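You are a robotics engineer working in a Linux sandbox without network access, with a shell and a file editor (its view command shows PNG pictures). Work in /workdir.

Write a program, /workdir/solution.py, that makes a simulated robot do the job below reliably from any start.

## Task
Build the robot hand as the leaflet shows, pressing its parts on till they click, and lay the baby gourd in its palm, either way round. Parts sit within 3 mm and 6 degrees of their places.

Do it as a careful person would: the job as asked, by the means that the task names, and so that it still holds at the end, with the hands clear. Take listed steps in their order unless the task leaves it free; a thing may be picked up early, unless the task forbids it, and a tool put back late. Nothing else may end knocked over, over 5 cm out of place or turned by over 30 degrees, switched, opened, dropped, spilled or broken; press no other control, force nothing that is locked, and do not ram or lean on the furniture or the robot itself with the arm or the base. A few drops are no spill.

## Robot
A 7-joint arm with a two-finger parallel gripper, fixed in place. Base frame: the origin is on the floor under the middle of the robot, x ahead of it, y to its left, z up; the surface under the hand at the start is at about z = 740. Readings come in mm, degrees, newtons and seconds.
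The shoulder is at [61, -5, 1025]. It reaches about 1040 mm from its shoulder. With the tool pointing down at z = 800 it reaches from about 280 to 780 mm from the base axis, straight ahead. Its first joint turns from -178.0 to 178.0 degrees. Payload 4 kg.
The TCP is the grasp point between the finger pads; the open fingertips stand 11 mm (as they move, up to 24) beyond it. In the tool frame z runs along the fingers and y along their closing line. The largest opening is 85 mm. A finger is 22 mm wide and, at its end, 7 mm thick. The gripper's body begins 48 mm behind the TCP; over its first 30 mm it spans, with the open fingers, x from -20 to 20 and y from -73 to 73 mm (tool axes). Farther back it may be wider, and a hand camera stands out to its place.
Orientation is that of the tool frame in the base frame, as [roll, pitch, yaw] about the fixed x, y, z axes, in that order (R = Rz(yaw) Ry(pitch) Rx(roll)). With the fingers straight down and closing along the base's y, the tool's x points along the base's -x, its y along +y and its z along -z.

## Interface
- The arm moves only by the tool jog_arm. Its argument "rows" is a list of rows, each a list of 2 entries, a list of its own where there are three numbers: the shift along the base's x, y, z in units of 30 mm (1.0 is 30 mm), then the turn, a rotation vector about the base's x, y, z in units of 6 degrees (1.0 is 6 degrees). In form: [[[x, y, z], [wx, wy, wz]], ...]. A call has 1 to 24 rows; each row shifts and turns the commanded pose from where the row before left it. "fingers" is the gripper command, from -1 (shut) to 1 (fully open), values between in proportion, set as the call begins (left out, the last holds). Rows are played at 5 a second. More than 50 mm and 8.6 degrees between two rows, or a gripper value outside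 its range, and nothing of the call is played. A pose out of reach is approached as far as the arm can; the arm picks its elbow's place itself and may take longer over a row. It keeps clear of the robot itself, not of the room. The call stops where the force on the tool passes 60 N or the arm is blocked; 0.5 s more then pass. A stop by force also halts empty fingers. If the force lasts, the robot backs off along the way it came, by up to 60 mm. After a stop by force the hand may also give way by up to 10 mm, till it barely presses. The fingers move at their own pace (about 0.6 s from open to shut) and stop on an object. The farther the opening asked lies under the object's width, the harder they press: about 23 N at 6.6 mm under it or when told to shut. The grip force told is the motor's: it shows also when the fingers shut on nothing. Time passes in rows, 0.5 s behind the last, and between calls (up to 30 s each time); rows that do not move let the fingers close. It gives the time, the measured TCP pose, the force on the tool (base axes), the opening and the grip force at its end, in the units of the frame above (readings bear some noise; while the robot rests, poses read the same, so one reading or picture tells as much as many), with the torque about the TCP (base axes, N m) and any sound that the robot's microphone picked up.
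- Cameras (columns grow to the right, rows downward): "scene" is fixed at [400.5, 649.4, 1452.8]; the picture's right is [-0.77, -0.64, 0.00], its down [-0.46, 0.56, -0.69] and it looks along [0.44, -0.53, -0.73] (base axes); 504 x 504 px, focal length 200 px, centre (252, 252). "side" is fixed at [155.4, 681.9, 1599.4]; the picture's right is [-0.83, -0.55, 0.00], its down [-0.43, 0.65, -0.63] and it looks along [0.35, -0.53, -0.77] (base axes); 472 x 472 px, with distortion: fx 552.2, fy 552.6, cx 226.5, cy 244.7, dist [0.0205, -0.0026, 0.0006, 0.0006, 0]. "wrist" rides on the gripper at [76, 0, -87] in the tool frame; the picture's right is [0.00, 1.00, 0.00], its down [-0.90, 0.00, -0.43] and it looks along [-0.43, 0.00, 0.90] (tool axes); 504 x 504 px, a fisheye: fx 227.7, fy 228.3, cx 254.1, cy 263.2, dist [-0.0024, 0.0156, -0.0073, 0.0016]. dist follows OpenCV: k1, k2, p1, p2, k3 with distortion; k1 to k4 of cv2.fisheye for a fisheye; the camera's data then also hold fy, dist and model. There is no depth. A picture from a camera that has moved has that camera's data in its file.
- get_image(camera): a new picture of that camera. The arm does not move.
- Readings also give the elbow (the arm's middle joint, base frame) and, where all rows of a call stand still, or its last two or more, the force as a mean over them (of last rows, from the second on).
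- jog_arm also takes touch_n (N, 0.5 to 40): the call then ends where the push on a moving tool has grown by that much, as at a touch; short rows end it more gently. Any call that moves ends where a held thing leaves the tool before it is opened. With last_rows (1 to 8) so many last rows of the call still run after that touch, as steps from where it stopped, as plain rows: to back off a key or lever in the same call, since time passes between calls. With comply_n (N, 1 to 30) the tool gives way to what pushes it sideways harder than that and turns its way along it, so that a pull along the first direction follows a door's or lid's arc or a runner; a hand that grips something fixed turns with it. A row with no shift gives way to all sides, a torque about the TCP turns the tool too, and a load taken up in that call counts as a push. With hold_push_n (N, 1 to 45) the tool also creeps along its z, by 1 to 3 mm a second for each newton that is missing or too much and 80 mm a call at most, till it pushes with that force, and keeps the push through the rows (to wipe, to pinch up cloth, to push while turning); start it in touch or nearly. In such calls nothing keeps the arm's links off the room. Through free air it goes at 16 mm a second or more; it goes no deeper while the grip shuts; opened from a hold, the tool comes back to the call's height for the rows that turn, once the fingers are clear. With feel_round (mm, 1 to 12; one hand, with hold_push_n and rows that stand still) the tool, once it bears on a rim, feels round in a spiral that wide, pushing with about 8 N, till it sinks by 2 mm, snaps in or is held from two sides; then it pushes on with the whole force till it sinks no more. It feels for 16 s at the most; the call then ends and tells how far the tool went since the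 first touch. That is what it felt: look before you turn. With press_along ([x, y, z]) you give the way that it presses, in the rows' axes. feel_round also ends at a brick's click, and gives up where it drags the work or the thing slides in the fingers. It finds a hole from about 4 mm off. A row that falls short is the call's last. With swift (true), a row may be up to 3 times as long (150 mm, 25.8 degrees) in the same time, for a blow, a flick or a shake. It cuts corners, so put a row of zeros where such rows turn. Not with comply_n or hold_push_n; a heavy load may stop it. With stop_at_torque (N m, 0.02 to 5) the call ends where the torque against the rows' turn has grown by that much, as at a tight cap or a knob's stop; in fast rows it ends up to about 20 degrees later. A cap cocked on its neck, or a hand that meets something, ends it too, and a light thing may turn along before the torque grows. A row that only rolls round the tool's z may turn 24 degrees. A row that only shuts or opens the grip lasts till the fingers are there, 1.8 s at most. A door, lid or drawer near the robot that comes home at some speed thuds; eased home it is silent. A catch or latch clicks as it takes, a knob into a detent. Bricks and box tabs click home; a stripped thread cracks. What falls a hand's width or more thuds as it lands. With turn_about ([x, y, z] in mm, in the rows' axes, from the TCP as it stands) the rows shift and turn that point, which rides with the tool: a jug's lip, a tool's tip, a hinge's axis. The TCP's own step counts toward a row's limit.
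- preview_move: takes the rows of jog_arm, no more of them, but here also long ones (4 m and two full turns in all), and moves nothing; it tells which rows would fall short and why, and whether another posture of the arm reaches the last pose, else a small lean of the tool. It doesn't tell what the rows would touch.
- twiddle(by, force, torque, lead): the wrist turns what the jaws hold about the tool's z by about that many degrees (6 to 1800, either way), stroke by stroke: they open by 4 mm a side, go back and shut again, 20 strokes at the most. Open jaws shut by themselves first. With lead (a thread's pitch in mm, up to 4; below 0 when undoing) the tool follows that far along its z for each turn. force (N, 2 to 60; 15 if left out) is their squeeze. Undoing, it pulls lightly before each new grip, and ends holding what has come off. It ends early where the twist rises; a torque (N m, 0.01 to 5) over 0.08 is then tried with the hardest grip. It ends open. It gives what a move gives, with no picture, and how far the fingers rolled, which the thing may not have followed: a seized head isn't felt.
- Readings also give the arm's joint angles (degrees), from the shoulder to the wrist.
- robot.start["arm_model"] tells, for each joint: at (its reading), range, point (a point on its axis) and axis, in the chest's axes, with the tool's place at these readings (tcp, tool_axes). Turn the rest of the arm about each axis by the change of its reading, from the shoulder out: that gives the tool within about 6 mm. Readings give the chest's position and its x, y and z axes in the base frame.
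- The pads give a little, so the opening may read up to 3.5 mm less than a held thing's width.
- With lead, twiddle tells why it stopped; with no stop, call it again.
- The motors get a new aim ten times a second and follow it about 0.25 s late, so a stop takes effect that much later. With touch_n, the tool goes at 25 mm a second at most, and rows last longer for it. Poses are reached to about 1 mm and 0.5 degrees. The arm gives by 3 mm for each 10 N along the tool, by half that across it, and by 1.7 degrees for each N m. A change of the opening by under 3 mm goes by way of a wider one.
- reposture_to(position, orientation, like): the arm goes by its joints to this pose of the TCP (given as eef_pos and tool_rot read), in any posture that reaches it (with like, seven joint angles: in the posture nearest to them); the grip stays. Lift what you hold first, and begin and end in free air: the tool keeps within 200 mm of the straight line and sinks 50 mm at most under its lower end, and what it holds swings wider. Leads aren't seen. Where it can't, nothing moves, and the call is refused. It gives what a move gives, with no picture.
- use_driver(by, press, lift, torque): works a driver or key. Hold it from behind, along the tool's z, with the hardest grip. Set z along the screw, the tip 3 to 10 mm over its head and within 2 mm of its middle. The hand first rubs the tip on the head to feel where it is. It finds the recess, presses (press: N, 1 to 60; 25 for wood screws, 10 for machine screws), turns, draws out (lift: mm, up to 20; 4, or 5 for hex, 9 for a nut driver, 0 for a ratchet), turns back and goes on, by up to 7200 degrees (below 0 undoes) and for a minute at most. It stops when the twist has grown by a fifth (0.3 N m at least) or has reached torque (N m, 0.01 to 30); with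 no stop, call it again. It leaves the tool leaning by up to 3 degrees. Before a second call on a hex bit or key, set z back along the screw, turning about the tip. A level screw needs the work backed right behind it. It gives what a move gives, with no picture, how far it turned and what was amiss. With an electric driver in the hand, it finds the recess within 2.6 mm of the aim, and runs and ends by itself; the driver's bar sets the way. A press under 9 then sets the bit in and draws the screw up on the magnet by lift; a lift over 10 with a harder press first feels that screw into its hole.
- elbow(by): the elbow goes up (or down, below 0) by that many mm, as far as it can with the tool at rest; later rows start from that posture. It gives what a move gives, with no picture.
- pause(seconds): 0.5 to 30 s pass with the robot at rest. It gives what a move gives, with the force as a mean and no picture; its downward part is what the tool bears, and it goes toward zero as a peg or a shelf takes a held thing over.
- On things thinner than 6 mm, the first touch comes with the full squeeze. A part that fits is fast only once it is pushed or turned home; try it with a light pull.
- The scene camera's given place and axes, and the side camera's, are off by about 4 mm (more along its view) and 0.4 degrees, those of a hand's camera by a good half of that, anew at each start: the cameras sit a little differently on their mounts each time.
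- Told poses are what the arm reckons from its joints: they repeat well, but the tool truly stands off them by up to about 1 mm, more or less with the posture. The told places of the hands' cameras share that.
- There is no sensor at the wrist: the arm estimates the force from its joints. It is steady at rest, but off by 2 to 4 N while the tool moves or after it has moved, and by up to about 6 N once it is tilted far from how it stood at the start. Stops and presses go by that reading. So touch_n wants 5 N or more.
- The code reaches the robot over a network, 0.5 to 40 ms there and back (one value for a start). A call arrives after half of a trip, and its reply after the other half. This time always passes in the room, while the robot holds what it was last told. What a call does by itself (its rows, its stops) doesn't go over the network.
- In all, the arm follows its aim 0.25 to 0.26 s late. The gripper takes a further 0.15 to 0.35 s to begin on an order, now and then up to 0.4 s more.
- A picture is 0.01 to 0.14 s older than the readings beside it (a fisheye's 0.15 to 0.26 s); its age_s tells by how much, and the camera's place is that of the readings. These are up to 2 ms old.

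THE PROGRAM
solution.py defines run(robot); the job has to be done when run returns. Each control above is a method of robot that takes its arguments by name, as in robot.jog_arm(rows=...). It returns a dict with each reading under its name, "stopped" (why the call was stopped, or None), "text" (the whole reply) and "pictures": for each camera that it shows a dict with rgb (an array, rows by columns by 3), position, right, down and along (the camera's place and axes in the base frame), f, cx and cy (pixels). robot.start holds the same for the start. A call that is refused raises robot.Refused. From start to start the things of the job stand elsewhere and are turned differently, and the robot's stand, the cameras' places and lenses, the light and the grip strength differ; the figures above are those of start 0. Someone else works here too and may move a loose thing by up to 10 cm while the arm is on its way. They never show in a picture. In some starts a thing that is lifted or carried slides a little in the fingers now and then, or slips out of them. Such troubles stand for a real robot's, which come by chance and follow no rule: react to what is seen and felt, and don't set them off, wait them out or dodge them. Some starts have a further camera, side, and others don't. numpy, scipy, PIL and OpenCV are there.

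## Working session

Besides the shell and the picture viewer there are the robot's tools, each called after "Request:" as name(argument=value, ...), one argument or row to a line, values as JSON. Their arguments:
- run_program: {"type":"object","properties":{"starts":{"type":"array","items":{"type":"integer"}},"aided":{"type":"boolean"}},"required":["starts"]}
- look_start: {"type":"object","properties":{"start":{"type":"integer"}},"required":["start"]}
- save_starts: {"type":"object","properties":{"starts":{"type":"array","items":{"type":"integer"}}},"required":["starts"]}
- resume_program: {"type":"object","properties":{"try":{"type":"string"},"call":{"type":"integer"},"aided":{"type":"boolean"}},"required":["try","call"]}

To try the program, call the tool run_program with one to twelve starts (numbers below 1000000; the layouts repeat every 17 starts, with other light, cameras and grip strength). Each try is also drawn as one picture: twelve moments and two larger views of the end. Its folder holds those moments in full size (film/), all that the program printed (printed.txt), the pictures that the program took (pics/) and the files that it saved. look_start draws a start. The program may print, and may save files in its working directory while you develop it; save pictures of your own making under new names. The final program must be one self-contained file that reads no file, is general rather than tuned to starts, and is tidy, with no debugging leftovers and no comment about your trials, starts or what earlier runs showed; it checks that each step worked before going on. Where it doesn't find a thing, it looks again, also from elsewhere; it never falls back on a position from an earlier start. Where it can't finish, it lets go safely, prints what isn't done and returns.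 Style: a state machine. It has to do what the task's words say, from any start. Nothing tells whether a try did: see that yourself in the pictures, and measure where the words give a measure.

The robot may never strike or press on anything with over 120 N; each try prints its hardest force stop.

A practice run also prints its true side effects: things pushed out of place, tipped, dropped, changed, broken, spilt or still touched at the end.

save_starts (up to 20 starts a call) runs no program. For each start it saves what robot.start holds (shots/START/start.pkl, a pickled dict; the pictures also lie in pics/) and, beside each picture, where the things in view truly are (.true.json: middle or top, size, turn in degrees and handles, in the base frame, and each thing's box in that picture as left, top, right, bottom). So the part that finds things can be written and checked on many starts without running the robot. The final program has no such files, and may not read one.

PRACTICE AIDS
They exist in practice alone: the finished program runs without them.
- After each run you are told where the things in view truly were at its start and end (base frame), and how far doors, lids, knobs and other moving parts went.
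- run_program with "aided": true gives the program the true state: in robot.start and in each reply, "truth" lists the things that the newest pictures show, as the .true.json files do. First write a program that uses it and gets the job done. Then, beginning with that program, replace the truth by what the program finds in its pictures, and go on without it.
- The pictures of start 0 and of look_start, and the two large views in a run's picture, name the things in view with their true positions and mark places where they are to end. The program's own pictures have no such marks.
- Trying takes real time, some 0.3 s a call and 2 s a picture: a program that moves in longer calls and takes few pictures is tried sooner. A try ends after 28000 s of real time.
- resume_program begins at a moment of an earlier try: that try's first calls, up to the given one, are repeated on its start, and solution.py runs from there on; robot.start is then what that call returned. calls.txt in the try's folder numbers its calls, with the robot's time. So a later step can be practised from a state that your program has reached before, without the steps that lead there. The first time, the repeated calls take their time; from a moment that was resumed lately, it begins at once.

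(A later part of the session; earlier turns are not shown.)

```bash
cd /workdir && cat > dev/fu.py <<'E'
import sys,re
for f in sys.argv[1:]:
    st=None; prev=''
    print(f)
    for l in open(f+'/log.txt'):
        m=re.match(r'(\w+) \[(\d+) left',l)
        if m: st=m.group(1),m.group(2)
        if st and st[0]=='firm_up' and 'pop' in l:
            for x in (prev,l): print(' ',st[1],re.sub(r' J \[.*?\]','',x).strip()[:140].replace('fingers','f'))
        prev=l
E
python3 dev/fu.py runs/029_start{18,22,30,33}; python3 dev/fu.py runs/029_start20 | head -9; grep -v '^      #' runs/029_start33/log.txt | grep -A22 -m1 '^review' | cut -c1-150
```

```text
runs/029_start18
  0 #235 3  420.4 [593.5, 3.9, 843.3] [-179.8, 30.2, 0.8] F [-0.9, -0.1, 8.9] w 30.0
  0 #236 3  421.5 [593.8, 3.9, 843.0] [-179.9, 30.2, 0.7] F [-1.0, -0.2, 12.5] w 30.0 heard: pop
runs/029_start22
  1 #166 12 {'touch_n': 9} 298.6 [466.3, 272.2, 839.6] [-179.7, 37.9, 43.8] F [2.4, 0.4, 1.7] w 44.8
  1 #167 5 {'f': -1.0} 300.7 [466.7, 272.3, 840.0] [179.5, 37.9, 43.2] F [2.1, 0.7, 3.8] w 30.0 heard: snap, pop
runs/029_start30
  1 #179 3  295.4 [339.9, -317.6, 824.4] [179.7, 30.0, 50.2] F [6.3, 11.4, 1.2] w 0.0
  1 #180 9  297.7 [343.3, -312.3, 880.4] [179.9, 30.2, 50.0] F [0.3, 1.6, -4.7] w 0.0 heard: pop
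  0 #266 3  456.6 [336.8, -362.5, 840.0] [179.9, 38.0, -40.3] F [-0.6, 2.8, 3.2] w 29.9
  0 #267 3  457.7 [337.0, -362.8, 839.8] [179.9, 38.0, -40.3] F [-1.6, 2.8, 5.2] w 29.9 heard: pop
  0 #283 3  485.7 [340.6, -365.6, 887.1] [-179.9, 38.2, -39.9] F [-2.0, 2.7, 6.3] w 29.6
  0 #284 3  486.8 [340.6, -365.6, 886.5] [-180.0, 38.3, -39.9] F [-1.4, 3.8, 10.3] w 29.6 heard: pop
  0 #311 3  529.2 [336.8, -362.5, 839.6] [179.8, 38.3, -40.2] F [-0.4, 2.1, 6.0] w 29.9
  0 #312 3  530.4 [337.0, -362.7, 839.4] [179.8, 38.3, -40.2] F [-1.0, 2.4, 6.9] w 29.9 heard: pop
  0 #320 3  543.5 [336.4, -362.4, 865.2] [179.5, 37.8, -40.4] F [-1.2, 2.2, -0.7] w 52.0
  0 #321 5 {'f': -1.0} 545.4 [336.3, -362.3, 865.3] [179.5, 37.9, -40.4] F [-2.3, 1.9, -0.8] w 29.9 heard: snap, pop
runs/029_start33
  1 #182 2  324.6 [515.6, 260.9, 843.0] [-179.9, 29.7, -2.8] F [0.9, -0.1, 1.4] w 30.0
  1 #183 5 {'f': 0.04} 326.5 [515.7, 259.9, 842.0] [-179.9, 29.7, -2.8] F [0.4, -0.9, -2.2] w 44.0 heard: pop
  0 #690 12 {'touch_n': 9} 1190.2 [515.4, 261.2, 841.7] [179.9, 30.3, -2.6] F [0.2, -0.2, 0.5] w 52.0
  0 #691 5 {'f': -1.0} 1192.2 [515.5, 261.1, 841.9] [-179.6, 30.2, -2.4] F [1.2, -0.5, -0.5] w 30.0 heard: snap, pop
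runs/029_start20
  1 #135 3  229.5 [443.6, -7.5, 824.7] [179.9, 29.7, -89.4] F [-2.4, -8.0, 3.7] w 0.0
  1 #136 3  230.6 [443.5, -7.2, 824.7] [179.9, 29.6, -89.4] F [-1.5, -9.4, 4.4] w 0.0 heard: pop
  1 #142 3  244.8 [470.2, 28.6, 840.7] [-179.9, 38.2, 0.5] F [-1.0, -3.7, 7.2] w 30.0 heard: snap
  1 #143 2  245.7 [469.8, 28.3, 841.9] [-179.9, 37.9, 0.6] F [0.7, -3.3, 2.9] w 30.0 heard: pop
  0 #204 5 {'f': -1.0} 347.7 [470.0, 28.7, 839.0] [179.7, 37.8, 0.2] F [-5.1, -2.7, 3.1] w 30.0 heard: snap
  0 #205 2  348.6 [469.7, 28.5, 840.4] [179.8, 37.6, 0.2] F [-3.7, -1.5, 1.8] w 30.0 heard: pop
  0 #222 3  377.0 [474.7, 28.5, 886.6] [179.7, 38.5, 0.3] F [-2.7, -2.6, 10.5] w 30.0
  0 #223 3  378.1 [475.1, 28.4, 886.2] [179.7, 38.6, 0.3] F [-2.5, -2.0, 13.9] w 30.0 heard: pop
review [1 left] t=345.0 real=272 cpu=37
choose [1 left] t=353.3 real=280 cpu=38
firm_up [1 left] t=353.3 real=280 cpu=38
review [1 left] t=410.1 real=304 cpu=38
choose [4 left] t=417.8 real=310 cpu=39
search_stand [4 left] t=417.8 real=310 cpu=39
   -> ('thumb motor', array([-102.5, -119. ,   15. ]), 104) [42. 40. 37. 36. 36. 36. 36. 36. 34. 32. 32. 32.]
make_plan [4 left] t=443.9 real=341 cpu=52
   -> FETCH axis [1 0 0] holdcost 0.75 tilt 34 skew 28 open 60 cost 7.2 target [540.  -84.7 752.6] tilt 52
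pick [4 left] t=443.9 real=341 cpu=53
inspect [4 left] t=455.5 real=346 cpu=53
   -> thumb upper link [405.8 350.6 756.2] yaw 123.7 tilt 91.5 [('tu', 854, 0), ('tu', 504, 167), ('fu', 475, 171), ('fu', 437, 164), ('fu', 400, 104)
choose [4 left] t=462.5 real=353 cpu=55
inspect [4 left] t=462.5 real=353 cpu=55
   -> thumb motor [366.4 321.4 753.8] yaw 125.4 tilt 86.6 [('tm', 883, 0), ('tu', 745, 180), ('tt', 571, 174), ('tu', 459, 16), ('tm', 427, 178)] loos
make_plan [4 left] t=471.2 real=360 cpu=56
   -> FETCH axis [1 0 0] holdcost 0.0 tilt 17 skew 28 open 60 cost 1.0 target [540.  -84.7 752.6] tilt 52
pick [4 left] t=471.2 real=361 cpu=57
set_down [4 left] t=481.9 real=369 cpu=57
inspect [4 left] t=493.1 real=382 cpu=57
   -> finger tip [542.9 -62.9 762.2] yaw 82.4 tilt 78.9 [('ft', 315, 0), ('tt', 253, 150), ('tt', 238, 97), ('ft', 236, 88), ('tt', 225, 111)] loose 2
make_plan [4 left] t=499.4 real=389 cpu=58
   -> FETCH axis [0 0 1] holdcost 4.75 tilt 11 skew 0 open 54 cost 5.2 target [ 540.  -203.9  751.6] tilt 12
```

```bash
cd /workdir && awk '/^      #/{n=substr($1,2)+0} n>=156&&n<=236' runs/029_start33/log.txt | grep -v ' pic ' | sed -E 's/ J \[[^]]*\]//; s/ +/ /g; s/.fingers.: /f/; s/ [0-9.]+ \[/ [/' | cut -c1-130
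```

```text
 #156 3 {'hold_push_n': 14} [488.5, 262.3, 869.5] [179.9, -0.2, -2.3] F [-0.2, -1.2, 0.0] w 30.0 the tool went since the first tou
 #157 5 {f-0.01} [488.5, 262.3, 869.5] [179.9, -0.2, -2.3] F [-1.0, -1.1, -1.0] w 42.0
 #158 6 [488.7, 262.1, 914.5] [179.9, -0.2, -2.3] F [0.8, -2.0, -1.5] w 42.0
push_home [2 left] t=285.8 real=243 cpu=36
choose [1 left] t=285.8 real=243 cpu=36
firm_up [1 left] t=285.8 real=243 cpu=36
 #159 17 {f-1.0} [491.8, 306.6, 876.6] [-179.7, 30.0, 87.3] F [-0.8, -1.0, -1.5] w 0.0
 #160 12 {'touch_n': 9} [493.1, 306.9, 826.3] [179.7, 30.1, 87.5] F [-0.8, 0.7, 0.3] w 0.0
 #161 3 [492.3, 306.2, 827.5] [179.7, 30.1, 87.0] F [-0.2, -0.2, -1.0] w 0.0
 #162 3 [492.6, 300.6, 826.3] [-179.8, 29.7, 87.7] F [-2.5, 0.3, -0.6] w 0.0
 #163 5 {f-1.0} [492.4, 300.5, 826.1] [-179.8, 29.7, 87.7] F [-2.3, -0.1, -0.4] w 0.0
 #164 3 [492.4, 299.4, 825.9] [-179.8, 29.7, 87.7] F [-0.9, -0.2, -0.6] w 0.0
 #165 3 [492.0, 298.4, 825.1] [-179.7, 29.7, 87.7] F [1.2, 0.1, -1.7] w 0.0
 #166 3 [492.0, 298.3, 825.2] [-179.8, 29.6, 87.7] F [1.7, 2.3, -1.6] w 0.0
 #167 3 [492.1, 298.2, 825.0] [-179.8, 29.5, 87.8] F [0.1, 4.3, -1.1] w 0.0
 #168 3 [492.1, 298.1, 824.9] [-179.8, 29.4, 87.8] F [1.0, 5.4, 0.5] w 0.0
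 #169 3 [492.1, 297.9, 824.7] [-179.9, 29.4, 87.8] F [0.6, 6.2, 1.6] w 0.0
 #170 3 [492.1, 297.9, 824.4] [-179.9, 29.4, 87.8] F [0.3, 6.6, 2.3] w 0.0
 #171 3 [492.0, 297.6, 824.2] [-179.9, 29.3, 87.8] F [0.5, 8.1, 2.6] w 0.0
 #172 3 [491.9, 297.6, 824.1] [-180.0, 29.2, 87.9] F [0.6, 10.0, 2.9] w 0.0
 #173 9 [492.5, 303.3, 879.1] [-179.8, 29.7, 87.7] F [-0.7, 0.6, -2.6] w 0.0
 #174 18 {f0.04} [515.6, 260.5, 892.3] [-180.0, 30.1, -2.6] F [-1.1, 0.0, -1.0] w 44.4
 #175 12 {'touch_n': 9} [515.6, 261.9, 842.7] [-180.0, 30.1, -2.6] F [1.3, -1.2, -2.4] w 44.4
 #176 3 [515.7, 262.0, 842.8] [-180.0, 30.1, -2.6] F [1.9, -1.4, -2.7] w 44.4
 #177 3 [514.7, 260.9, 841.7] [-180.0, 30.1, -2.6] F [2.0, 0.1, 0.4] w 44.4
 #178 3 [515.6, 260.5, 842.9] [179.9, 29.6, -3.2] F [1.4, -1.3, -0.2] w 44.4
 #179 5 {f-1.0} [515.6, 260.7, 842.8] [180.0, 29.6, -2.8] F [0.5, -0.5, -0.2] w 30.0
 #180 3 [515.7, 260.7, 842.8] [180.0, 29.7, -2.8] F [0.5, -1.1, 2.1] w 30.0
 #181 3 [515.7, 260.9, 842.9] [-180.0, 29.8, -2.8] F [-0.4, -1.8, 4.9] w 30.0 heard: snap
 #182 2 [515.6, 260.9, 843.0] [-179.9, 29.7, -2.8] F [0.9, -0.1, 1.4] w 30.0
 #183 5 {f0.04} [515.7, 259.9, 842.0] [-179.9, 29.7, -2.8] F [0.4, -0.9, -2.2] w 44.0 heard: pop
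 #184 7 [515.5, 260.2, 891.4] [-179.9, 29.7, -2.8] F [1.3, -2.0, -2.6] w 44.0
 #185 5 {f0.04} [514.7, 261.2, 917.8] [-179.9, 30.2, -2.8] F [0.1, -1.9, -1.4] w 43.6
 #186 13 {'touch_n': 9} [515.1, 260.9, 867.5] [180.0, 29.7, -2.4] F [1.4, -1.5, -1.3] w 43.6
 #187 5 {f-1.0} [515.2, 260.9, 867.8] [180.0, 29.7, -2.4] F [1.6, -0.9, -0.6] w 30.0
 #188 3 [515.3, 261.0, 867.7] [-180.0, 29.8, -2.4] F [1.4, -0.5, 2.6] w 30.0
 #189 3 [515.3, 261.0, 867.7] [-180.0, 29.8, -2.4] F [0.8, -0.8, 4.5] w 30.0
 #190 3 [515.5, 261.0, 867.6] [-180.0, 29.9, -2.3] F [0.3, -0.7, 8.1] w 30.0
 #191 3 [515.6, 261.0, 867.6] [-180.0, 30.0, -2.3] F [0.1, -1.3, 10.0] w 30.0
 #192 2 [515.5, 261.0, 867.7] [-180.0, 29.8, -2.4] F [0.8, -0.8, 3.1] w 30.0
 #193 5 {f0.04} [515.4, 261.0, 867.8] [180.0, 29.7, -2.4] F [1.4, -0.4, -1.1] w 43.6
 #194 7 [515.1, 261.4, 915.3] [180.0, 29.7, -2.4] F [0.8, -0.8, -3.3] w 43.6
review [1 left] t=345.0 real=272 cpu=37
 #195 11 {f1.0} [572.4, 148.3, 940.7] [179.9, 0.3, 50.0] F [-1.9, 1.0, -1.4] w 85.2
 #197 6 {f1.0} [516.3, 277.5, 939.4] [-179.9, -0.1, 65.5] F [1.4, 0.0, -1.7] w 85.2
 #199 7 {f1.0} [381.8, 202.5, 941.2] [179.8, -0.3, 67.6] F [0.9, -1.8, -1.1] w 85.2
 #201 6 {f1.0} [463.0, 88.1, 922.6] [169.8, -17.2, 49.0] F [-0.8, -0.8, -2.3] w 85.2
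choose [1 left] t=353.3 real=280 cpu=38
firm_up [1 left] t=353.3 real=280 cpu=38
 #203 11 {f-1.0} [491.5, 306.6, 876.1] [-179.7, 30.3, 87.7] F [-1.0, -0.3, -1.3] w 0.0
 #204 12 {'touch_n': 9} [492.8, 307.1, 827.3] [179.7, 29.9, 87.3] F [2.2, -1.8, 0.5] w 0.0
 #205 3 [492.9, 306.1, 827.5] [-179.8, 29.8, 87.6] F [0.6, -0.4, -1.5] w 0.0
 #206 3 [492.2, 306.9, 826.4] [179.9, 30.2, 87.0] F [0.5, -1.7, -1.3] w 0.0
 #207 3 [492.2, 300.2, 826.6] [179.8, 29.7, 87.5] F [-0.6, 0.1, -3.5] w 0.0
 #208 5 {f-1.0} [492.2, 300.2, 826.4] [179.9, 29.8, 87.5] F [-0.2, -0.2, -2.5] w 0.0
 #209 3 [491.9, 299.2, 826.4] [179.8, 29.8, 87.5] F [0.0, 0.1, -2.2] w 0.0
 #210 3 [491.9, 298.3, 825.2] [179.9, 29.8, 87.5] F [-0.9, 0.6, -2.8] w 0.0
 #211 3 [492.6, 296.7, 824.9] [179.9, 29.8, 87.5] F [-1.7, 0.9, -1.2] w 0.0
 #212 3 [492.2, 295.6, 824.0] [179.8, 29.8, 87.5] F [-2.7, -0.1, -0.9] w 0.0
 #213 3 [492.0, 294.7, 824.2] [179.8, 29.8, 87.5] F [-1.6, 0.3, -0.1] w 0.0
 #214 3 [492.2, 293.6, 823.1] [179.8, 29.8, 87.5] F [-0.9, 0.3, -0.2] w 0.0
 #215 3 [491.7, 292.7, 822.2] [179.8, 29.8, 87.5] F [-1.4, -0.2, -1.1] w 0.0
 #216 3 [492.8, 291.7, 822.0] [179.8, 29.8, 87.5] F [-1.5, 0.1, -0.4] w 0.0
 #217 3 [492.2, 290.7, 821.4] [179.9, 29.8, 87.5] F [-0.8, 1.8, -2.5] w 0.0
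 #218 9 [492.9, 303.1, 879.5] [179.8, 29.7, 87.5] F [-0.5, 0.1, -2.3] w 0.0
 #219 18 {f0.04} [515.2, 260.5, 892.2] [-179.8, 30.3, -2.9] F [-0.5, -0.7, -1.9] w 44.4
 #220 12 {'touch_n': 9} [515.3, 261.6, 841.9] [-179.8, 29.9, -2.4] F [0.6, -2.2, -0.5] w 44.4
 #221 5 {f-1.0} [515.3, 261.7, 842.0] [-179.8, 29.9, -2.4] F [0.5, -2.3, 0.0] w 0.0
 #222 3 [515.5, 261.9, 840.6] [-179.8, 29.9, -2.4] F [-0.8, -2.0, -0.6] w 0.0
 #223 3 [515.6, 262.0, 839.4] [-179.8, 29.9, -2.4] F [-0.5, -1.6, -0.9] w 0.0
 #224 3 [515.4, 261.9, 837.4] [-179.8, 29.9, -2.4] F [-0.3, -1.6, -0.1] w 0.0
 #225 3 [515.6, 261.7, 836.5] [-179.8, 29.9, -2.4] F [1.1, -1.6, 0.8] w 0.0
 #226 5 {f0.04} [515.6, 261.6, 836.5] [-179.8, 29.9, -2.4] F [1.0, -1.6, 0.7] w 44.4
 #227 7 [515.2, 261.6, 886.1] [-179.8, 29.9, -2.4] F [0.4, -1.1, -2.8] w 44.4
 #228 5 {f0.04} [515.4, 261.8, 917.8] [179.8, 30.2, -2.5] F [-0.3, -0.6, -1.1] w 44.4
 #229 13 {'touch_n': 9} [515.4, 260.6, 866.9] [179.7, 29.8, -3.1] F [0.5, -2.2, 1.0] w 44.4
 #230 3 [515.4, 260.6, 867.1] [-179.7, 29.7, -2.3] F [0.3, -1.7, -1.1] w 44.4
 #231 5 {f-1.0} [515.5, 260.9, 867.3] [-179.6, 30.0, -2.3] F [-0.3, -1.4, -1.0] w 0.0
 #232 3 [515.3, 260.9, 866.5] [-179.6, 30.0, -2.3] F [-0.1, -1.1, -0.3] w 0.0
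 #233 3 [515.1, 260.8, 864.3] [-179.6, 30.0, -2.3] F [0.0, -0.9, -1.3] w 0.0
 #234 3 [515.3, 260.9, 863.5] [-179.6, 30.0, -2.3] F [1.1, -1.1, -1.0] w 0.0
 #235 3 [515.4, 260.8, 861.3] [-179.6, 30.0, -2.3] F [-0.3, -1.3, -1.5] w 0.0
 #236 5 {f0.04} [515.4, 260.8, 861.4] [-179.6, 30.0, -2.3] F [-0.3, -1.5, -1.6] w 44.8
```

```bash
cd /workdir && python3 - <<'E'
import re,glob,numpy as np
for f in sorted(glob.glob('runs/029_*/log.txt')):
    st=None; out=[]; k=None
    for l in open(f):
        m=re.match(r'(\w+) \[(\d+) left',l)
        if m: st=m.group(1); k=None
        if st!='firm_up' or ' F ' not in l: continue
        F=np.array(eval(re.search(r' F (\[.*?\])',l).group(1))); z=eval(re.search(r'(\[.*?\])',l).group(1))[2]
        if re.search(r"#\d+ 5 {'fingers': -1.0}",l) and 'w 0.0' in l: k=0; z0=z; continue
        if k is not None:
            if re.search(r'#\d+ 3  ',l):
                k+=1; h=re.search(r'heard: (.*)',l)
                if h or k==9: out.append(f"{k}:{np.hypot(*F[:2]):.0f}/{F[2]:.0f}/{z-z0:.0f}{h.group(1)[0] if h else '-'}")
            else: k=None
    print(f[5:16],' '.join(out))
E
grep -c pop runs/01[23]_*/log.txt | tr '\n' ' '
```

```text
029_start18 7:8/3/-2s 3:4/1/-2s 6:7/4/-2s 6:8/4/-2s
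029_start20 6:5/4/-2s 6:10/4/-2p 7:10/6/-2s 6:6/4/-2s 4:4/4/-2s 6:7/6/-2s 6:8/6/-2s 5:6/6/-2s 6:7/4/-2s
029_start22 6:10/2/-1s 6:8/2/-2s 7:9/2/-2s 6:6/3/-1s
029_start26 7:7/4/-2s 7:6/4/-2s 7:8/3/-2s
029_start30 6:5/0/-1s 6:10/1/-2s 6:4/-0/-1s 6:4/1/-2s 6:4/1/-2s
029_start33 7:9/3/-2s 9:10/3/-2- 9:2/-2/-5- 7:7/3/-2s 5:9/2/-2s 6:6/0/-2s 7:9/3/-2s
runs/012_start0/log.txt:2 runs/012_start5/log.txt:2 runs/013_start1/log.txt:3 runs/013_start10/log.txt:1 runs/013_start11/log.txt:1 runs/013_start14/log.txt:3 runs/013_start15/log.txt:6 runs/013_start16/log.txt:2 runs/013_start2/log.txt:7 runs/013_start3/log.txt:2 
```

```bash
cd /workdir && wc -l src/*.py && cat src/80_job.py
```

```text
   103 src/10_geometry.py
   156 src/20_shape.py
   181 src/25_kit.py
    54 src/30_gripper.py
   104 src/40_view.py
   132 src/50_edges.py
   111 src/55_room.py
   280 src/60_recognise.py
    91 src/65_fallen.py
    88 src/70_reach.py
   110 src/72_arm.py
   242 src/75_plan.py
   476 src/80_job.py
  2128 total
# ---------------------------------------------------------------------------
# The job, as a state machine: each state is a method that returns the next one
# ---------------------------------------------------------------------------

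TRAVEL_Z = TABLE_Z + 65.0
PRESS_OFFSETS = [(0, 0), (0, 2.5), (0, -2.5), (2.5, 0), (-2.5, 0)]


class Hopeless(Exception):
    """The job can't be finished."""


class Builder:
    def __init__(self, robot):
        self.arm, self.room = Arm(robot), Room()
        self.tries = Counter()          # how often each activity has been tried for each step
        self.sample_view = None         # shows what the open gripper hides
        self.views = []                 # the views from which the last thing was measured
        self.part = None                # the thing being fetched
        self.plan = None
        self.held = None                # the part's pose in the tool frame
        self.failed_grasps = []
        self.earlier_snaps = 0          # those heard before the part came to its seat
        self.making_room = False        # the part is fetched only because it is in the way
        self.may_have_fallen = False    # a part went missing, and the stand hasn't been searched since

    def run(self):
        state = self.overview
        while state:
            try:
                state = state()
            except (Setback, self.arm.robot.Refused) as trouble:
                print(f"Setback: {trouble}")
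                state = self.recover
            except Hopeless as reason:
                print(f"Stopped: {reason}. Not done: {', '.join(step.kind.name for step in self.steps)}.")
                state = self.give_up

    # -- helpers --------------------------------------------------------------

    @property
    def steps(self):
        """What is still to be mounted, next first."""
        return [step for step in STEPS if not any(thing.step is step for thing in self.room.mounted)]

    @property
    def wanted(self):
        return self.steps[0].kind

    @property
    def seat(self):
        return self.room.stand.pose @ self.steps[0].seat

    @property
    def target(self):
        """Where the held part is to be let go; a seat goes along with the stand."""
        return self.room.stand.pose @ self.plan.target if self.plan.final else self.plan.target

    @property
    def has_clicked(self):
        return self.arm.sounds.count("snap") > self.earlier_snaps

    @property
    def has_popped(self):
        """Whether, by the sounds, a mounted part has come out of its catch."""
        sounds = self.arm.sounds
        return sounds.count("snap") - sounds.count("pop") < sum(thing.kind.clicks for thing in self.room.mounted)

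    def count(self, activity, limit):
        """Counts a try at an activity, and tells how many went before it."""
        key = activity, len(self.steps)
        self.tries[key] += 1
        if self.tries[key] > limit:
            raise Hopeless(f"{activity} took too many tries")
        return self.tries[key] - 1

    def surplus(self, kind):
        return sum(thing.kind is kind for thing in self.room.loose) - sum(step.kind is kind for step in self.steps)

    def may_be_wanted(self, thing):
        """Whether a thing may have been mistaken for its kind, of which there are too many."""
        return self.surplus(thing.kind) > 0 and not (thing.inspected and thing.upright)

    def is_clear(self, pose, opening):
        points = gripper_points(round(opening))
        if self.held is not None:
            points = np.vstack([points, apply(self.held, self.part.kind.shape.skin)])
        points = apply(pose, points)
        return points[:, 2].min() > TRAVEL_Z and self.room.clearance(points) > 20

    def travel(self, goal, opening=FULL_OPENING):
        """Goes to a pose through free air and comes to rest; empty fingers take the opening on the way."""
        arm, empty = self.arm, self.held is None
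        widest = max(arm.opening, opening * empty)
        path = route(arm.pose, arm.spin, goal, lambda pose: self.is_clear(pose, widest))
        if not arm.follow(path, rest=2, opening=opening if empty else None):
            raise Setback(arm.reading["stopped"])
        if np.greater(gap(arm.pose, goal), (6, 4)).any():
            raise Setback("the arm fell short of its goal")

    def look_from(self, pose):
        raised = (drawn_in(shift(rise * UP) @ pose) for rise in range(0, 400, 20))
        return self.look_from_first(raised)

    def look_from_first(self, poses):
        for pose in poses:
            if self.is_clear(pose, FULL_OPENING):
                self.travel(pose)
                return self.arm.look()
        raise Setback("there is no room to look from")

    def look_at(self, target, offset, radius):
        """A wrist view of all within a radius of the target, from as near to target + offset as can be."""
        eye, camera, options = target + offset, self.arm.mount[:3, 3], []
        rim = target + np.insert(radius * ring(8), 2, 0, axis=1)
        for twist, lean, rise in itertools.product(range(-150, 151, 30), (0, 20, 40), (0, 30, 70, 140, 240)):
            pose = from_polar(bearing(eye - SHOULDER), 0, 0, twist, 0, -lean)
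            pose = drawn_in(shift(eye + rise * UP - apply(pose, camera)) @ pose)
            hidden = 1 - self.sample_view.shows(apply(self.sample_view.tool @ inverse(pose), rim)).mean()
            miss = np.linalg.norm(apply(pose, camera) - eye)
            cost = strain(pose) + 12 * hidden + miss / 20 + lean / 30 + abs(twist - self.arm.spin) / 60
            if cost < np.inf:
                options.append((cost, pose))
        return self.look_from_first(pose for _, pose in sorted(options, key=lambda option: option[0]))

    def look_round(self, target, radius, phase=0.0, count=3):
        """Views of a target from all round it."""
        angles = bearing(target - SHOULDER) + phase + (np.arange(count) + 0.5) * 360 / count
        offsets = np.array([apply(yawed(angle), (75 + radius / 2, 0, 145 + radius / 2)) for angle in angles])
        nearest = np.linalg.norm(target + offsets - (self.arm.pose @ self.arm.mount)[:3, 3], axis=1).argmin()
        return [self.look_at(target, offset, radius) for offset in np.roll(offsets, -nearest, 0)]

    def check_grip(self):
        if self.arm.opening < 6:
            raise Setback(f"the {self.part.kind.name} slipped out")

    def carry(self, height):
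        """Brings the part so high over its target and looks how it now sits in the fingers."""
        arm, kind = self.arm, self.part.kind
        self.travel(drawn_in(shift(height * UP) @ self.target @ inverse(self.held)))
        self.check_grip()
        view = arm.look()
        self.part.pose = fit_held(view, kind.shape, arm.pose @ self.held, 13 if kind is GOURD else 2.6)
        self.held = inverse(arm.pose) @ self.part.pose
        return view

    def let_go(self, opening, rise=HOVER):
        arm = self.arm
        arm.ease_off()
        arm.set_fingers(opening)
        self.held = None
        arm.follow([drawn_in(backed_off(arm.pose, distance)) for distance in (0.6 * rise, rise)], speed=70, rest=2)

    def reach_in(self, grasp):
        """Brings the empty fingers to a mounted part."""
        self.travel(drawn_in(backed_off(grasp.tool, HOVER)), grasp.opening)
        if not self.arm.follow([grasp.tool], speed=25, rest=2, touch_n=9):
            raise Setback("the fingers met something on their way into the hand")
        self.arm.settle(grasp.tool)

    def nip_home(self, grasp):
        self.reach_in(grasp)
        self.arm.edge_on(-1.5 * UP, 4)
        self.let_go(grasp.opening)

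    def rub_home(self, grasp):
        arm, inward = self.arm, unit(grasp.tool[:3, 2] * (1, 1, 0))
        self.reach_in(grasp)
        arm.settle(shift((RUB_GAP - 2) * inward) @ grasp.tool)
        arm.edge_on(inward - 0.6 * UP, 9)
        clear = shift(8 * UP - 12 * inward) @ arm.pose
        arm.follow([clear, backed_off(clear, HOVER)], speed=50, rest=2)

    # -- states: finding things -----------------------------------------------

    def overview(self):
        """Finds the table and the large things on it from high up."""
        attempt = self.count("finding the stand and the leaflet", 4)
        self.arm.rise_to_ready()
        azimuths = np.linspace(-60, 60, 4 + attempt) * (1 if self.arm.pose[1, 3] < 0 else -1)
        self.views = [self.look_from(from_polar(azimuth, 470 + 30 * attempt, HIGH_Z, 0, 0, -15))
                      for azimuth in azimuths]
        self.sample_view = self.sample_view or self.views[-1]
        map_table(self.views, self.room)
        return self.calibrate if self.room.stand and self.room.leaflet else self.overview

    def calibrate(self):
        """Measures the stand's pose, and with it how the wrist camera sits on its mount."""
        room, offset = self.room, self.room.stand.centre - SHOULDER
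        views = [self.look_from(from_polar(bearing(offset), np.hypot(*offset[:2]), z, twist) @ shift(-55, 0, 0))
                 for twist, z in ((135, 930), (45, 860), (-45, 930), (-135, 860))]
        mount, pose = calibrate(views, room.stand.pose, room.mounted)
        if edge_share(views, STAND.shape, pose, room.mounted) < 0.42:
            return self.overview
        self.arm.mount = mount
        for view in self.views:
            view.remount(mount)
        map_table(self.views, room)
        room.place_stand(pose)
        return self.survey if self.held is None else self.present

    def survey(self):
        """Looks over the whole table, from other places each time, and lists the loose parts anew."""
        attempt = self.count(f"looking for the {self.wanted.name}", 3)
        views = []
        for radius, lean in ((330, 0), (500, 0), (660, 10)):
            pitch = np.degrees(220 / (radius + 76))
            poses = [from_polar(azimuth, radius - 25 * attempt, 900 + 25 * attempt, 0, 0, -lean * (1 + attempt))
                     for azimuth in np.arange(-115 + 0.4 * pitch * attempt, 115, pitch)]
            poses = [pose for pose in poses if self.room.table.outside((pose @ self.arm.mount)[:3, 3]) < 50]
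            if self.arm.pose[1, 3] > 0:
                poses.reverse()
            views += [self.look_from(pose) for pose in poses]
        self.room.planks = [find_plank(views, plank.corners) for plank in self.room.planks]
        self.room.loose = []
        update_room(views, Grid(SHOULDER + (300, 0, 0), 950, 4.0), self.room)
        self.may_have_fallen = attempt > 0
        return self.choose

    def choose(self):
        """Picks the part for the next step of the leaflet."""
        self.making_room = False
        if self.has_popped:
            return self.firm_up
        if not self.steps:
            return self.finish
        if self.may_have_fallen and self.surplus(self.wanted) < 0:
            return self.search_stand
        loose = self.room.loose
        candidates = [thing for thing in loose if thing.kind is self.wanted] or list(filter(self.may_be_wanted, loose))
        if not candidates:
            return self.survey
        self.part = min(candidates, key=lambda thing: (thing.merits[thing.kind] - thing.merits.get(self.wanted, 0),
                                                       not thing.upright,
                                                       np.linalg.norm(thing.centre - self.seat[:3, 3])))
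        return self.inspect

    def inspect(self):
        """Looks closely at the chosen part and at what lies round it."""
        attempt = self.count(f"inspecting the {self.wanted.name}", 24)
        room, place = self.room, self.part.centre
        self.views = self.look_round(place, self.part.kind.shape.radius, 40 * attempt)
        room.loose = [thing for thing in room.loose if thing is not self.part]
        found = update_room(self.views, Grid(place, 190, 4.0), room)
        self.part = min(found, key=lambda thing: np.linalg.norm(thing.centre - place), default=None)
        if (self.part is None or np.linalg.norm(self.part.centre - place) > 30
                or min(presence(view, self.part, room) for view in self.views) < -0.1):
            self.may_have_fallen |= room.is_by_stand(place)
            return self.choose
        self.part.inspected = True
        is_needed = self.part.kind is self.wanted or self.making_room or self.may_be_wanted(self.part)
        return self.make_plan if is_needed else self.choose

    def search_stand(self):
        """Looks for the wanted part on the stand and close by it."""
        attempt = self.count(f"searching the stand for the {self.wanted.name}", 8)
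        room, self.may_have_fallen = self.room, False
        self.views = self.look_round(room.stand.centre, 80, 25 * attempt, 6)
        self.part = find_fallen(self.views, self.wanted, room)
        if self.part:
            self.views += self.look_round(self.part.centre, self.wanted.shape.radius, 40 * attempt)
            self.part = find_fallen(self.views, self.wanted, room)
        if self.part is None:
            update_room(self.views, Grid(room.stand.centre, 260, 4.0), room)
            return self.choose
        room.loose.append(self.part)
        return self.make_plan

    # -- states: moving a part ------------------------------------------------

    def make_plan(self):
        """Plans to mount the part if it can be taken for that as it lies, else to fetch it into the open."""
        room, part, self.plan = self.room, self.part, None
        options = mountings(room, part.kind, self.seat) if part.kind is self.wanted else []
        if part.upright and (part.certain or self.count(f"making sure of the {part.kind.name}", 24)):
            self.plan = plan_mounting(room, part, options, self.failed_grasps)
        self.plan = self.plan or plan_fetching(room, part, [hold for _, hold, _ in options], self.failed_grasps)
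        return self.pick if self.plan else self.make_room

    def make_room(self):
        """Turns to a neighbour of a part that the fingers can't get at."""
        attempt = self.count(f"getting at the {self.wanted.name}", 5)
        others = sorted((thing for thing in self.room.loose if thing is not self.part),
                        key=lambda thing: np.linalg.norm(thing.centre - self.part.centre) - thing.kind.shape.radius)
        near = [thing for thing in others if np.linalg.norm(thing.centre - self.part.centre) < 130]
        self.failed_grasps = []
        if near:
            self.part, self.making_room = near[attempt % len(near)], True
        return self.inspect

    def pick(self):
        """Takes the part, after a last look that it is still there."""
        arm, room, part, grasp = self.arm, self.room, self.part, self.plan.grasp
        self.travel(drawn_in(backed_off(grasp.tool, HOVER)), grasp.opening)
        pose = confirm_pose(arm.look(), self.views, part, room)
        if pose is None:
            return self.inspect
        tool, part.pose = pose @ inverse(part.pose) @ grasp.tool, pose
        if not arm.follow([drawn_in(backed_off(tool, 35)), tool], speed=25, rest=1, touch_n=9):
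            self.failed_grasps.append(grasp.tool)
            raise Setback(f"the fingers met something on their way to the {part.kind.name}")
        arm.settle(tool)
        arm.set_fingers(0)
        if abs(arm.opening - grasp.hold.grip.width) > (5 if self.plan.final else 10):
            self.failed_grasps.append(grasp.tool)
            self.let_go(grasp.opening)
            return self.inspect
        miss = inverse(arm.pose) @ tool
        self.held = (shift(miss[:3, 3] * (1, 0, 1)) @ turn(turn_between(np.eye(4), miss) * (0, 1, 0))
                     @ inverse(grasp.hold.tool))
        room.loose.remove(part)
        arm.follow([drawn_in(shift(max(35, part.kind.entry) * UP) @ arm.pose)], speed=80)
        self.check_grip()
        return self.present if self.plan.final else self.set_down

    def put_back(self):
        """Chooses where to set down the held part, so as to take it anew."""
        self.count(f"getting a good grip on the {self.part.kind.name}", 6)
        plan = plan_putting_back(self.room, self.part, self.plan.grasp, self.held)
        if plan is None:
            raise Hopeless(f"there is no room to put down the {self.part.kind.name}")
        self.plan = plan
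        return self.set_down

    def set_down(self):
        """Lowers the held part onto the table, to be taken anew from there."""
        arm, part = self.arm, self.part
        self.carry(30)
        drop = part.pose[2, 3] - self.room.lowered(part.kind.shape, part.pose)[2, 3]
        arm.follow([shift(-drop * UP) @ arm.pose], speed=15, touch_n=8)
        part.pose, self.making_room = arm.pose @ self.held, False
        self.room.loose.append(part)
        self.let_go(release_opening(self.plan.grasp.hold))
        return self.inspect

    def present(self):
        """Carries the part over its seat, and looks at the grip and whether the stand is where it was."""
        room, kind = self.room, self.part.kind
        view = self.carry(kind.entry + 18)
        if not is_in_place([view], room.stand, [*room.mounted, self.part]):
            if self.count("checking the stand's place", 20) < 2:
                return self.overview
        slip = self.plan.grasp.hold.tool @ self.held
        has_slid = np.greater(gap(slip, np.eye(4)), (12, 15) if kind is GOURD else (6, 5)).any()
        is_turned = kind is FINGER[1] and is_back_to_front(view, kind.shape, self.part.pose)
        if has_slid or is_turned:
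            if self.count("checking the grip", 20) < 2:
                return self.put_back
            self.held = inverse(self.plan.grasp.hold.tool)
        return self.lay if kind is GOURD else self.press

    def press(self):
        """Presses the part onto its seat; where it sticks, the next try is a little to one side."""
        arm, kind = self.arm, self.part.kind
        attempt = self.count(f"pressing on the {kind.name}", 3 * len(PRESS_OFFSETS)) % len(PRESS_OFFSETS)
        tool = self.target @ shift(PRESS_OFFSETS[attempt], 0) @ inverse(self.held)
        above, self.earlier_snaps = shift(kind.entry * UP) @ tool, arm.sounds.count("snap")
        if arm.follow([above], speed=25, rest=1, touch_n=9):
            arm.settle(above)
        self.check_grip()
        arm.push_down()
        if self.has_clicked or arm.pose[2, 3] < tool[2, 3] + 3:
            self.let_go(self.plan.grasp.hold.grip.width + 12, 45)
            return self.push_home
        arm.ease_off()
        arm.follow([shift((above[2, 3] + 18 - arm.pose[2, 3]) * UP) @ arm.pose], speed=40)
        self.check_grip()
        return self.put_back if attempt == len(PRESS_OFFSETS) - 1 else self.present

    def push_home(self):
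        """Presses on the part's top with shut fingers, if it has still to click."""
        arm, kind = self.arm, self.part.kind
        if kind.clicks and not self.has_clicked:
            start, fingertips = arm.pose, apply(arm.pose, (0, 0, tip_reach(0)))
            arm.set_fingers(0)
            arm.settle(shift(apply(self.target, kind.shape.top + 7 * UP) - fingertips) @ start)
            arm.push_down()
            arm.follow([start], speed=70, rest=1)
        return self.tick_off if self.has_clicked else self.verify

    def lay(self):
        """Lowers the gourd between the fingertips and the thumb, into the pad's hollow."""
        arm, tool = self.arm, self.target @ inverse(self.held)
        swerve = -GOURD_SWERVE * self.room.stand.pose[:3, 1]
        arm.settle(shift(swerve + GOURD.entry * UP) @ tool)
        arm.follow([shift(swerve + 15 * UP) @ tool, shift(-3 * UP) @ tool], speed=15, touch_n=6)
        self.check_grip()
        if arm.pose[2, 3] > tool[2, 3] + 10:
            arm.follow([shift(swerve + GOURD.entry * UP) @ tool], speed=40)
            return self.put_back
        self.let_go(arm.opening + 7, 80)
        return self.verify

    def verify(self):
        """Looks from all round whether a part that gave no click is on its seat."""
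        attempt = self.count(f"getting the {self.wanted.name} onto its seat", 6)
        room, part = self.room, self.part
        part.pose = self.target
        self.views = self.look_round(part.centre, part.kind.shape.radius, 40 * attempt)
        pose = pose_nearby(self.views, part, room.mounted, 0.45)
        if pose is None:
            return self.search_stand
        if np.less(gap(pose, part.pose), np.multiply(TOLERANCE, 1 + attempt // 3)).all():
            return self.tick_off
        part.pose = pose
        room.loose.append(part)
        return self.make_plan

    def tick_off(self):
        self.room.mounted.append(Thing(self.wanted, self.target, step=self.steps[0]))
        self.failed_grasps = []
        return self.choose

    # -- states: trouble, and the end -----------------------------------------

    def recover(self):
        """Gets clear, and goes on with the part if it is still held, else looks where it went."""
        self.count("recovering from setbacks", 15)
        arm, pose = self.arm, self.arm.pose
        arm.follow([drawn_in(backed_off(pose, 40))], speed=60, rest=3)
        if arm.is_twisted:
            arm.rise_to_ready()
        if self.held is None:
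            return self.choose if self.room.loose or self.room.mounted else self.overview
        if arm.opening > 6:
            return self.put_back
        self.part.pose, self.held = self.room.lowered(self.part.kind.shape, pose @ self.held), None
        return self.search_stand if self.room.is_by_stand(self.part.centre) else self.inspect

    def firm_up(self):
        """After a pop, presses each part of the latest digit home again, from the bottom up; later, of all digits."""
        attempt = self.count("pressing home what has popped", 12)
        arm, mounted = self.arm, self.room.mounted
        for thing in mounted:
            is_suspect = thing.kind in FINGER + THUMB and (thing.step.pile == mounted[-1].step.pile or attempt == 3)
            plan, act = (plan_rub, self.rub_home) if thing.kind in MOTORS else (plan_nip, self.nip_home)
            if self.has_popped and is_suspect and (grasp := plan(self.room, thing)):
                act(grasp)
        if self.has_popped and attempt >= 4:
            print("A pop was heard, but no part clicks when it is pressed again.")
            arm.sounds = ["snap" for thing in mounted if thing.kind.clicks]
        return self.review if self.has_popped else self.choose

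    def review(self):
        """Looks at the top of each pile, and at what is under it if that top isn't in its place."""
        attempt = self.count("checking the hand", 12)
        room = self.room
        views = self.look_round(room.stand.centre + 70 * UP, 70, 35 * attempt, 4)
        sound_piles = set()
        for thing in room.mounted[::-1]:
            others = [other for other in room.mounted if other is not thing]
            if thing.step.pile in sound_piles or is_in_place(views, thing, others):
                sound_piles.add(thing.step.pile)
            else:
                room.mounted, self.may_have_fallen = others, True
        return self.choose

    def finish(self):
        self.arm.follow([drawn_in(shift(80 * UP) @ self.arm.pose)], rest=2)
        print("The hand is built and holds the gourd.")

    def give_up(self):
        """Sets down what is held, if it can, and takes the gripper clear."""
        arm = self.arm
        with contextlib.suppress(Setback, arm.robot.Refused):
            if self.held is not None and (plan := plan_putting_back(self.room, self.part, self.plan.grasp, self.held)):
                self.plan = plan
                self.set_down()
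        if self.held is not None:
            arm.follow([shift((TABLE_Z - arm.pose[2, 3]) * UP) @ arm.pose], speed=25, touch_n=8)
            self.let_go(arm.opening + 8)
        arm.follow([drawn_in(shift(60 * UP) @ arm.pose)], speed=70)


def run(robot):
    Builder(robot).run()
```

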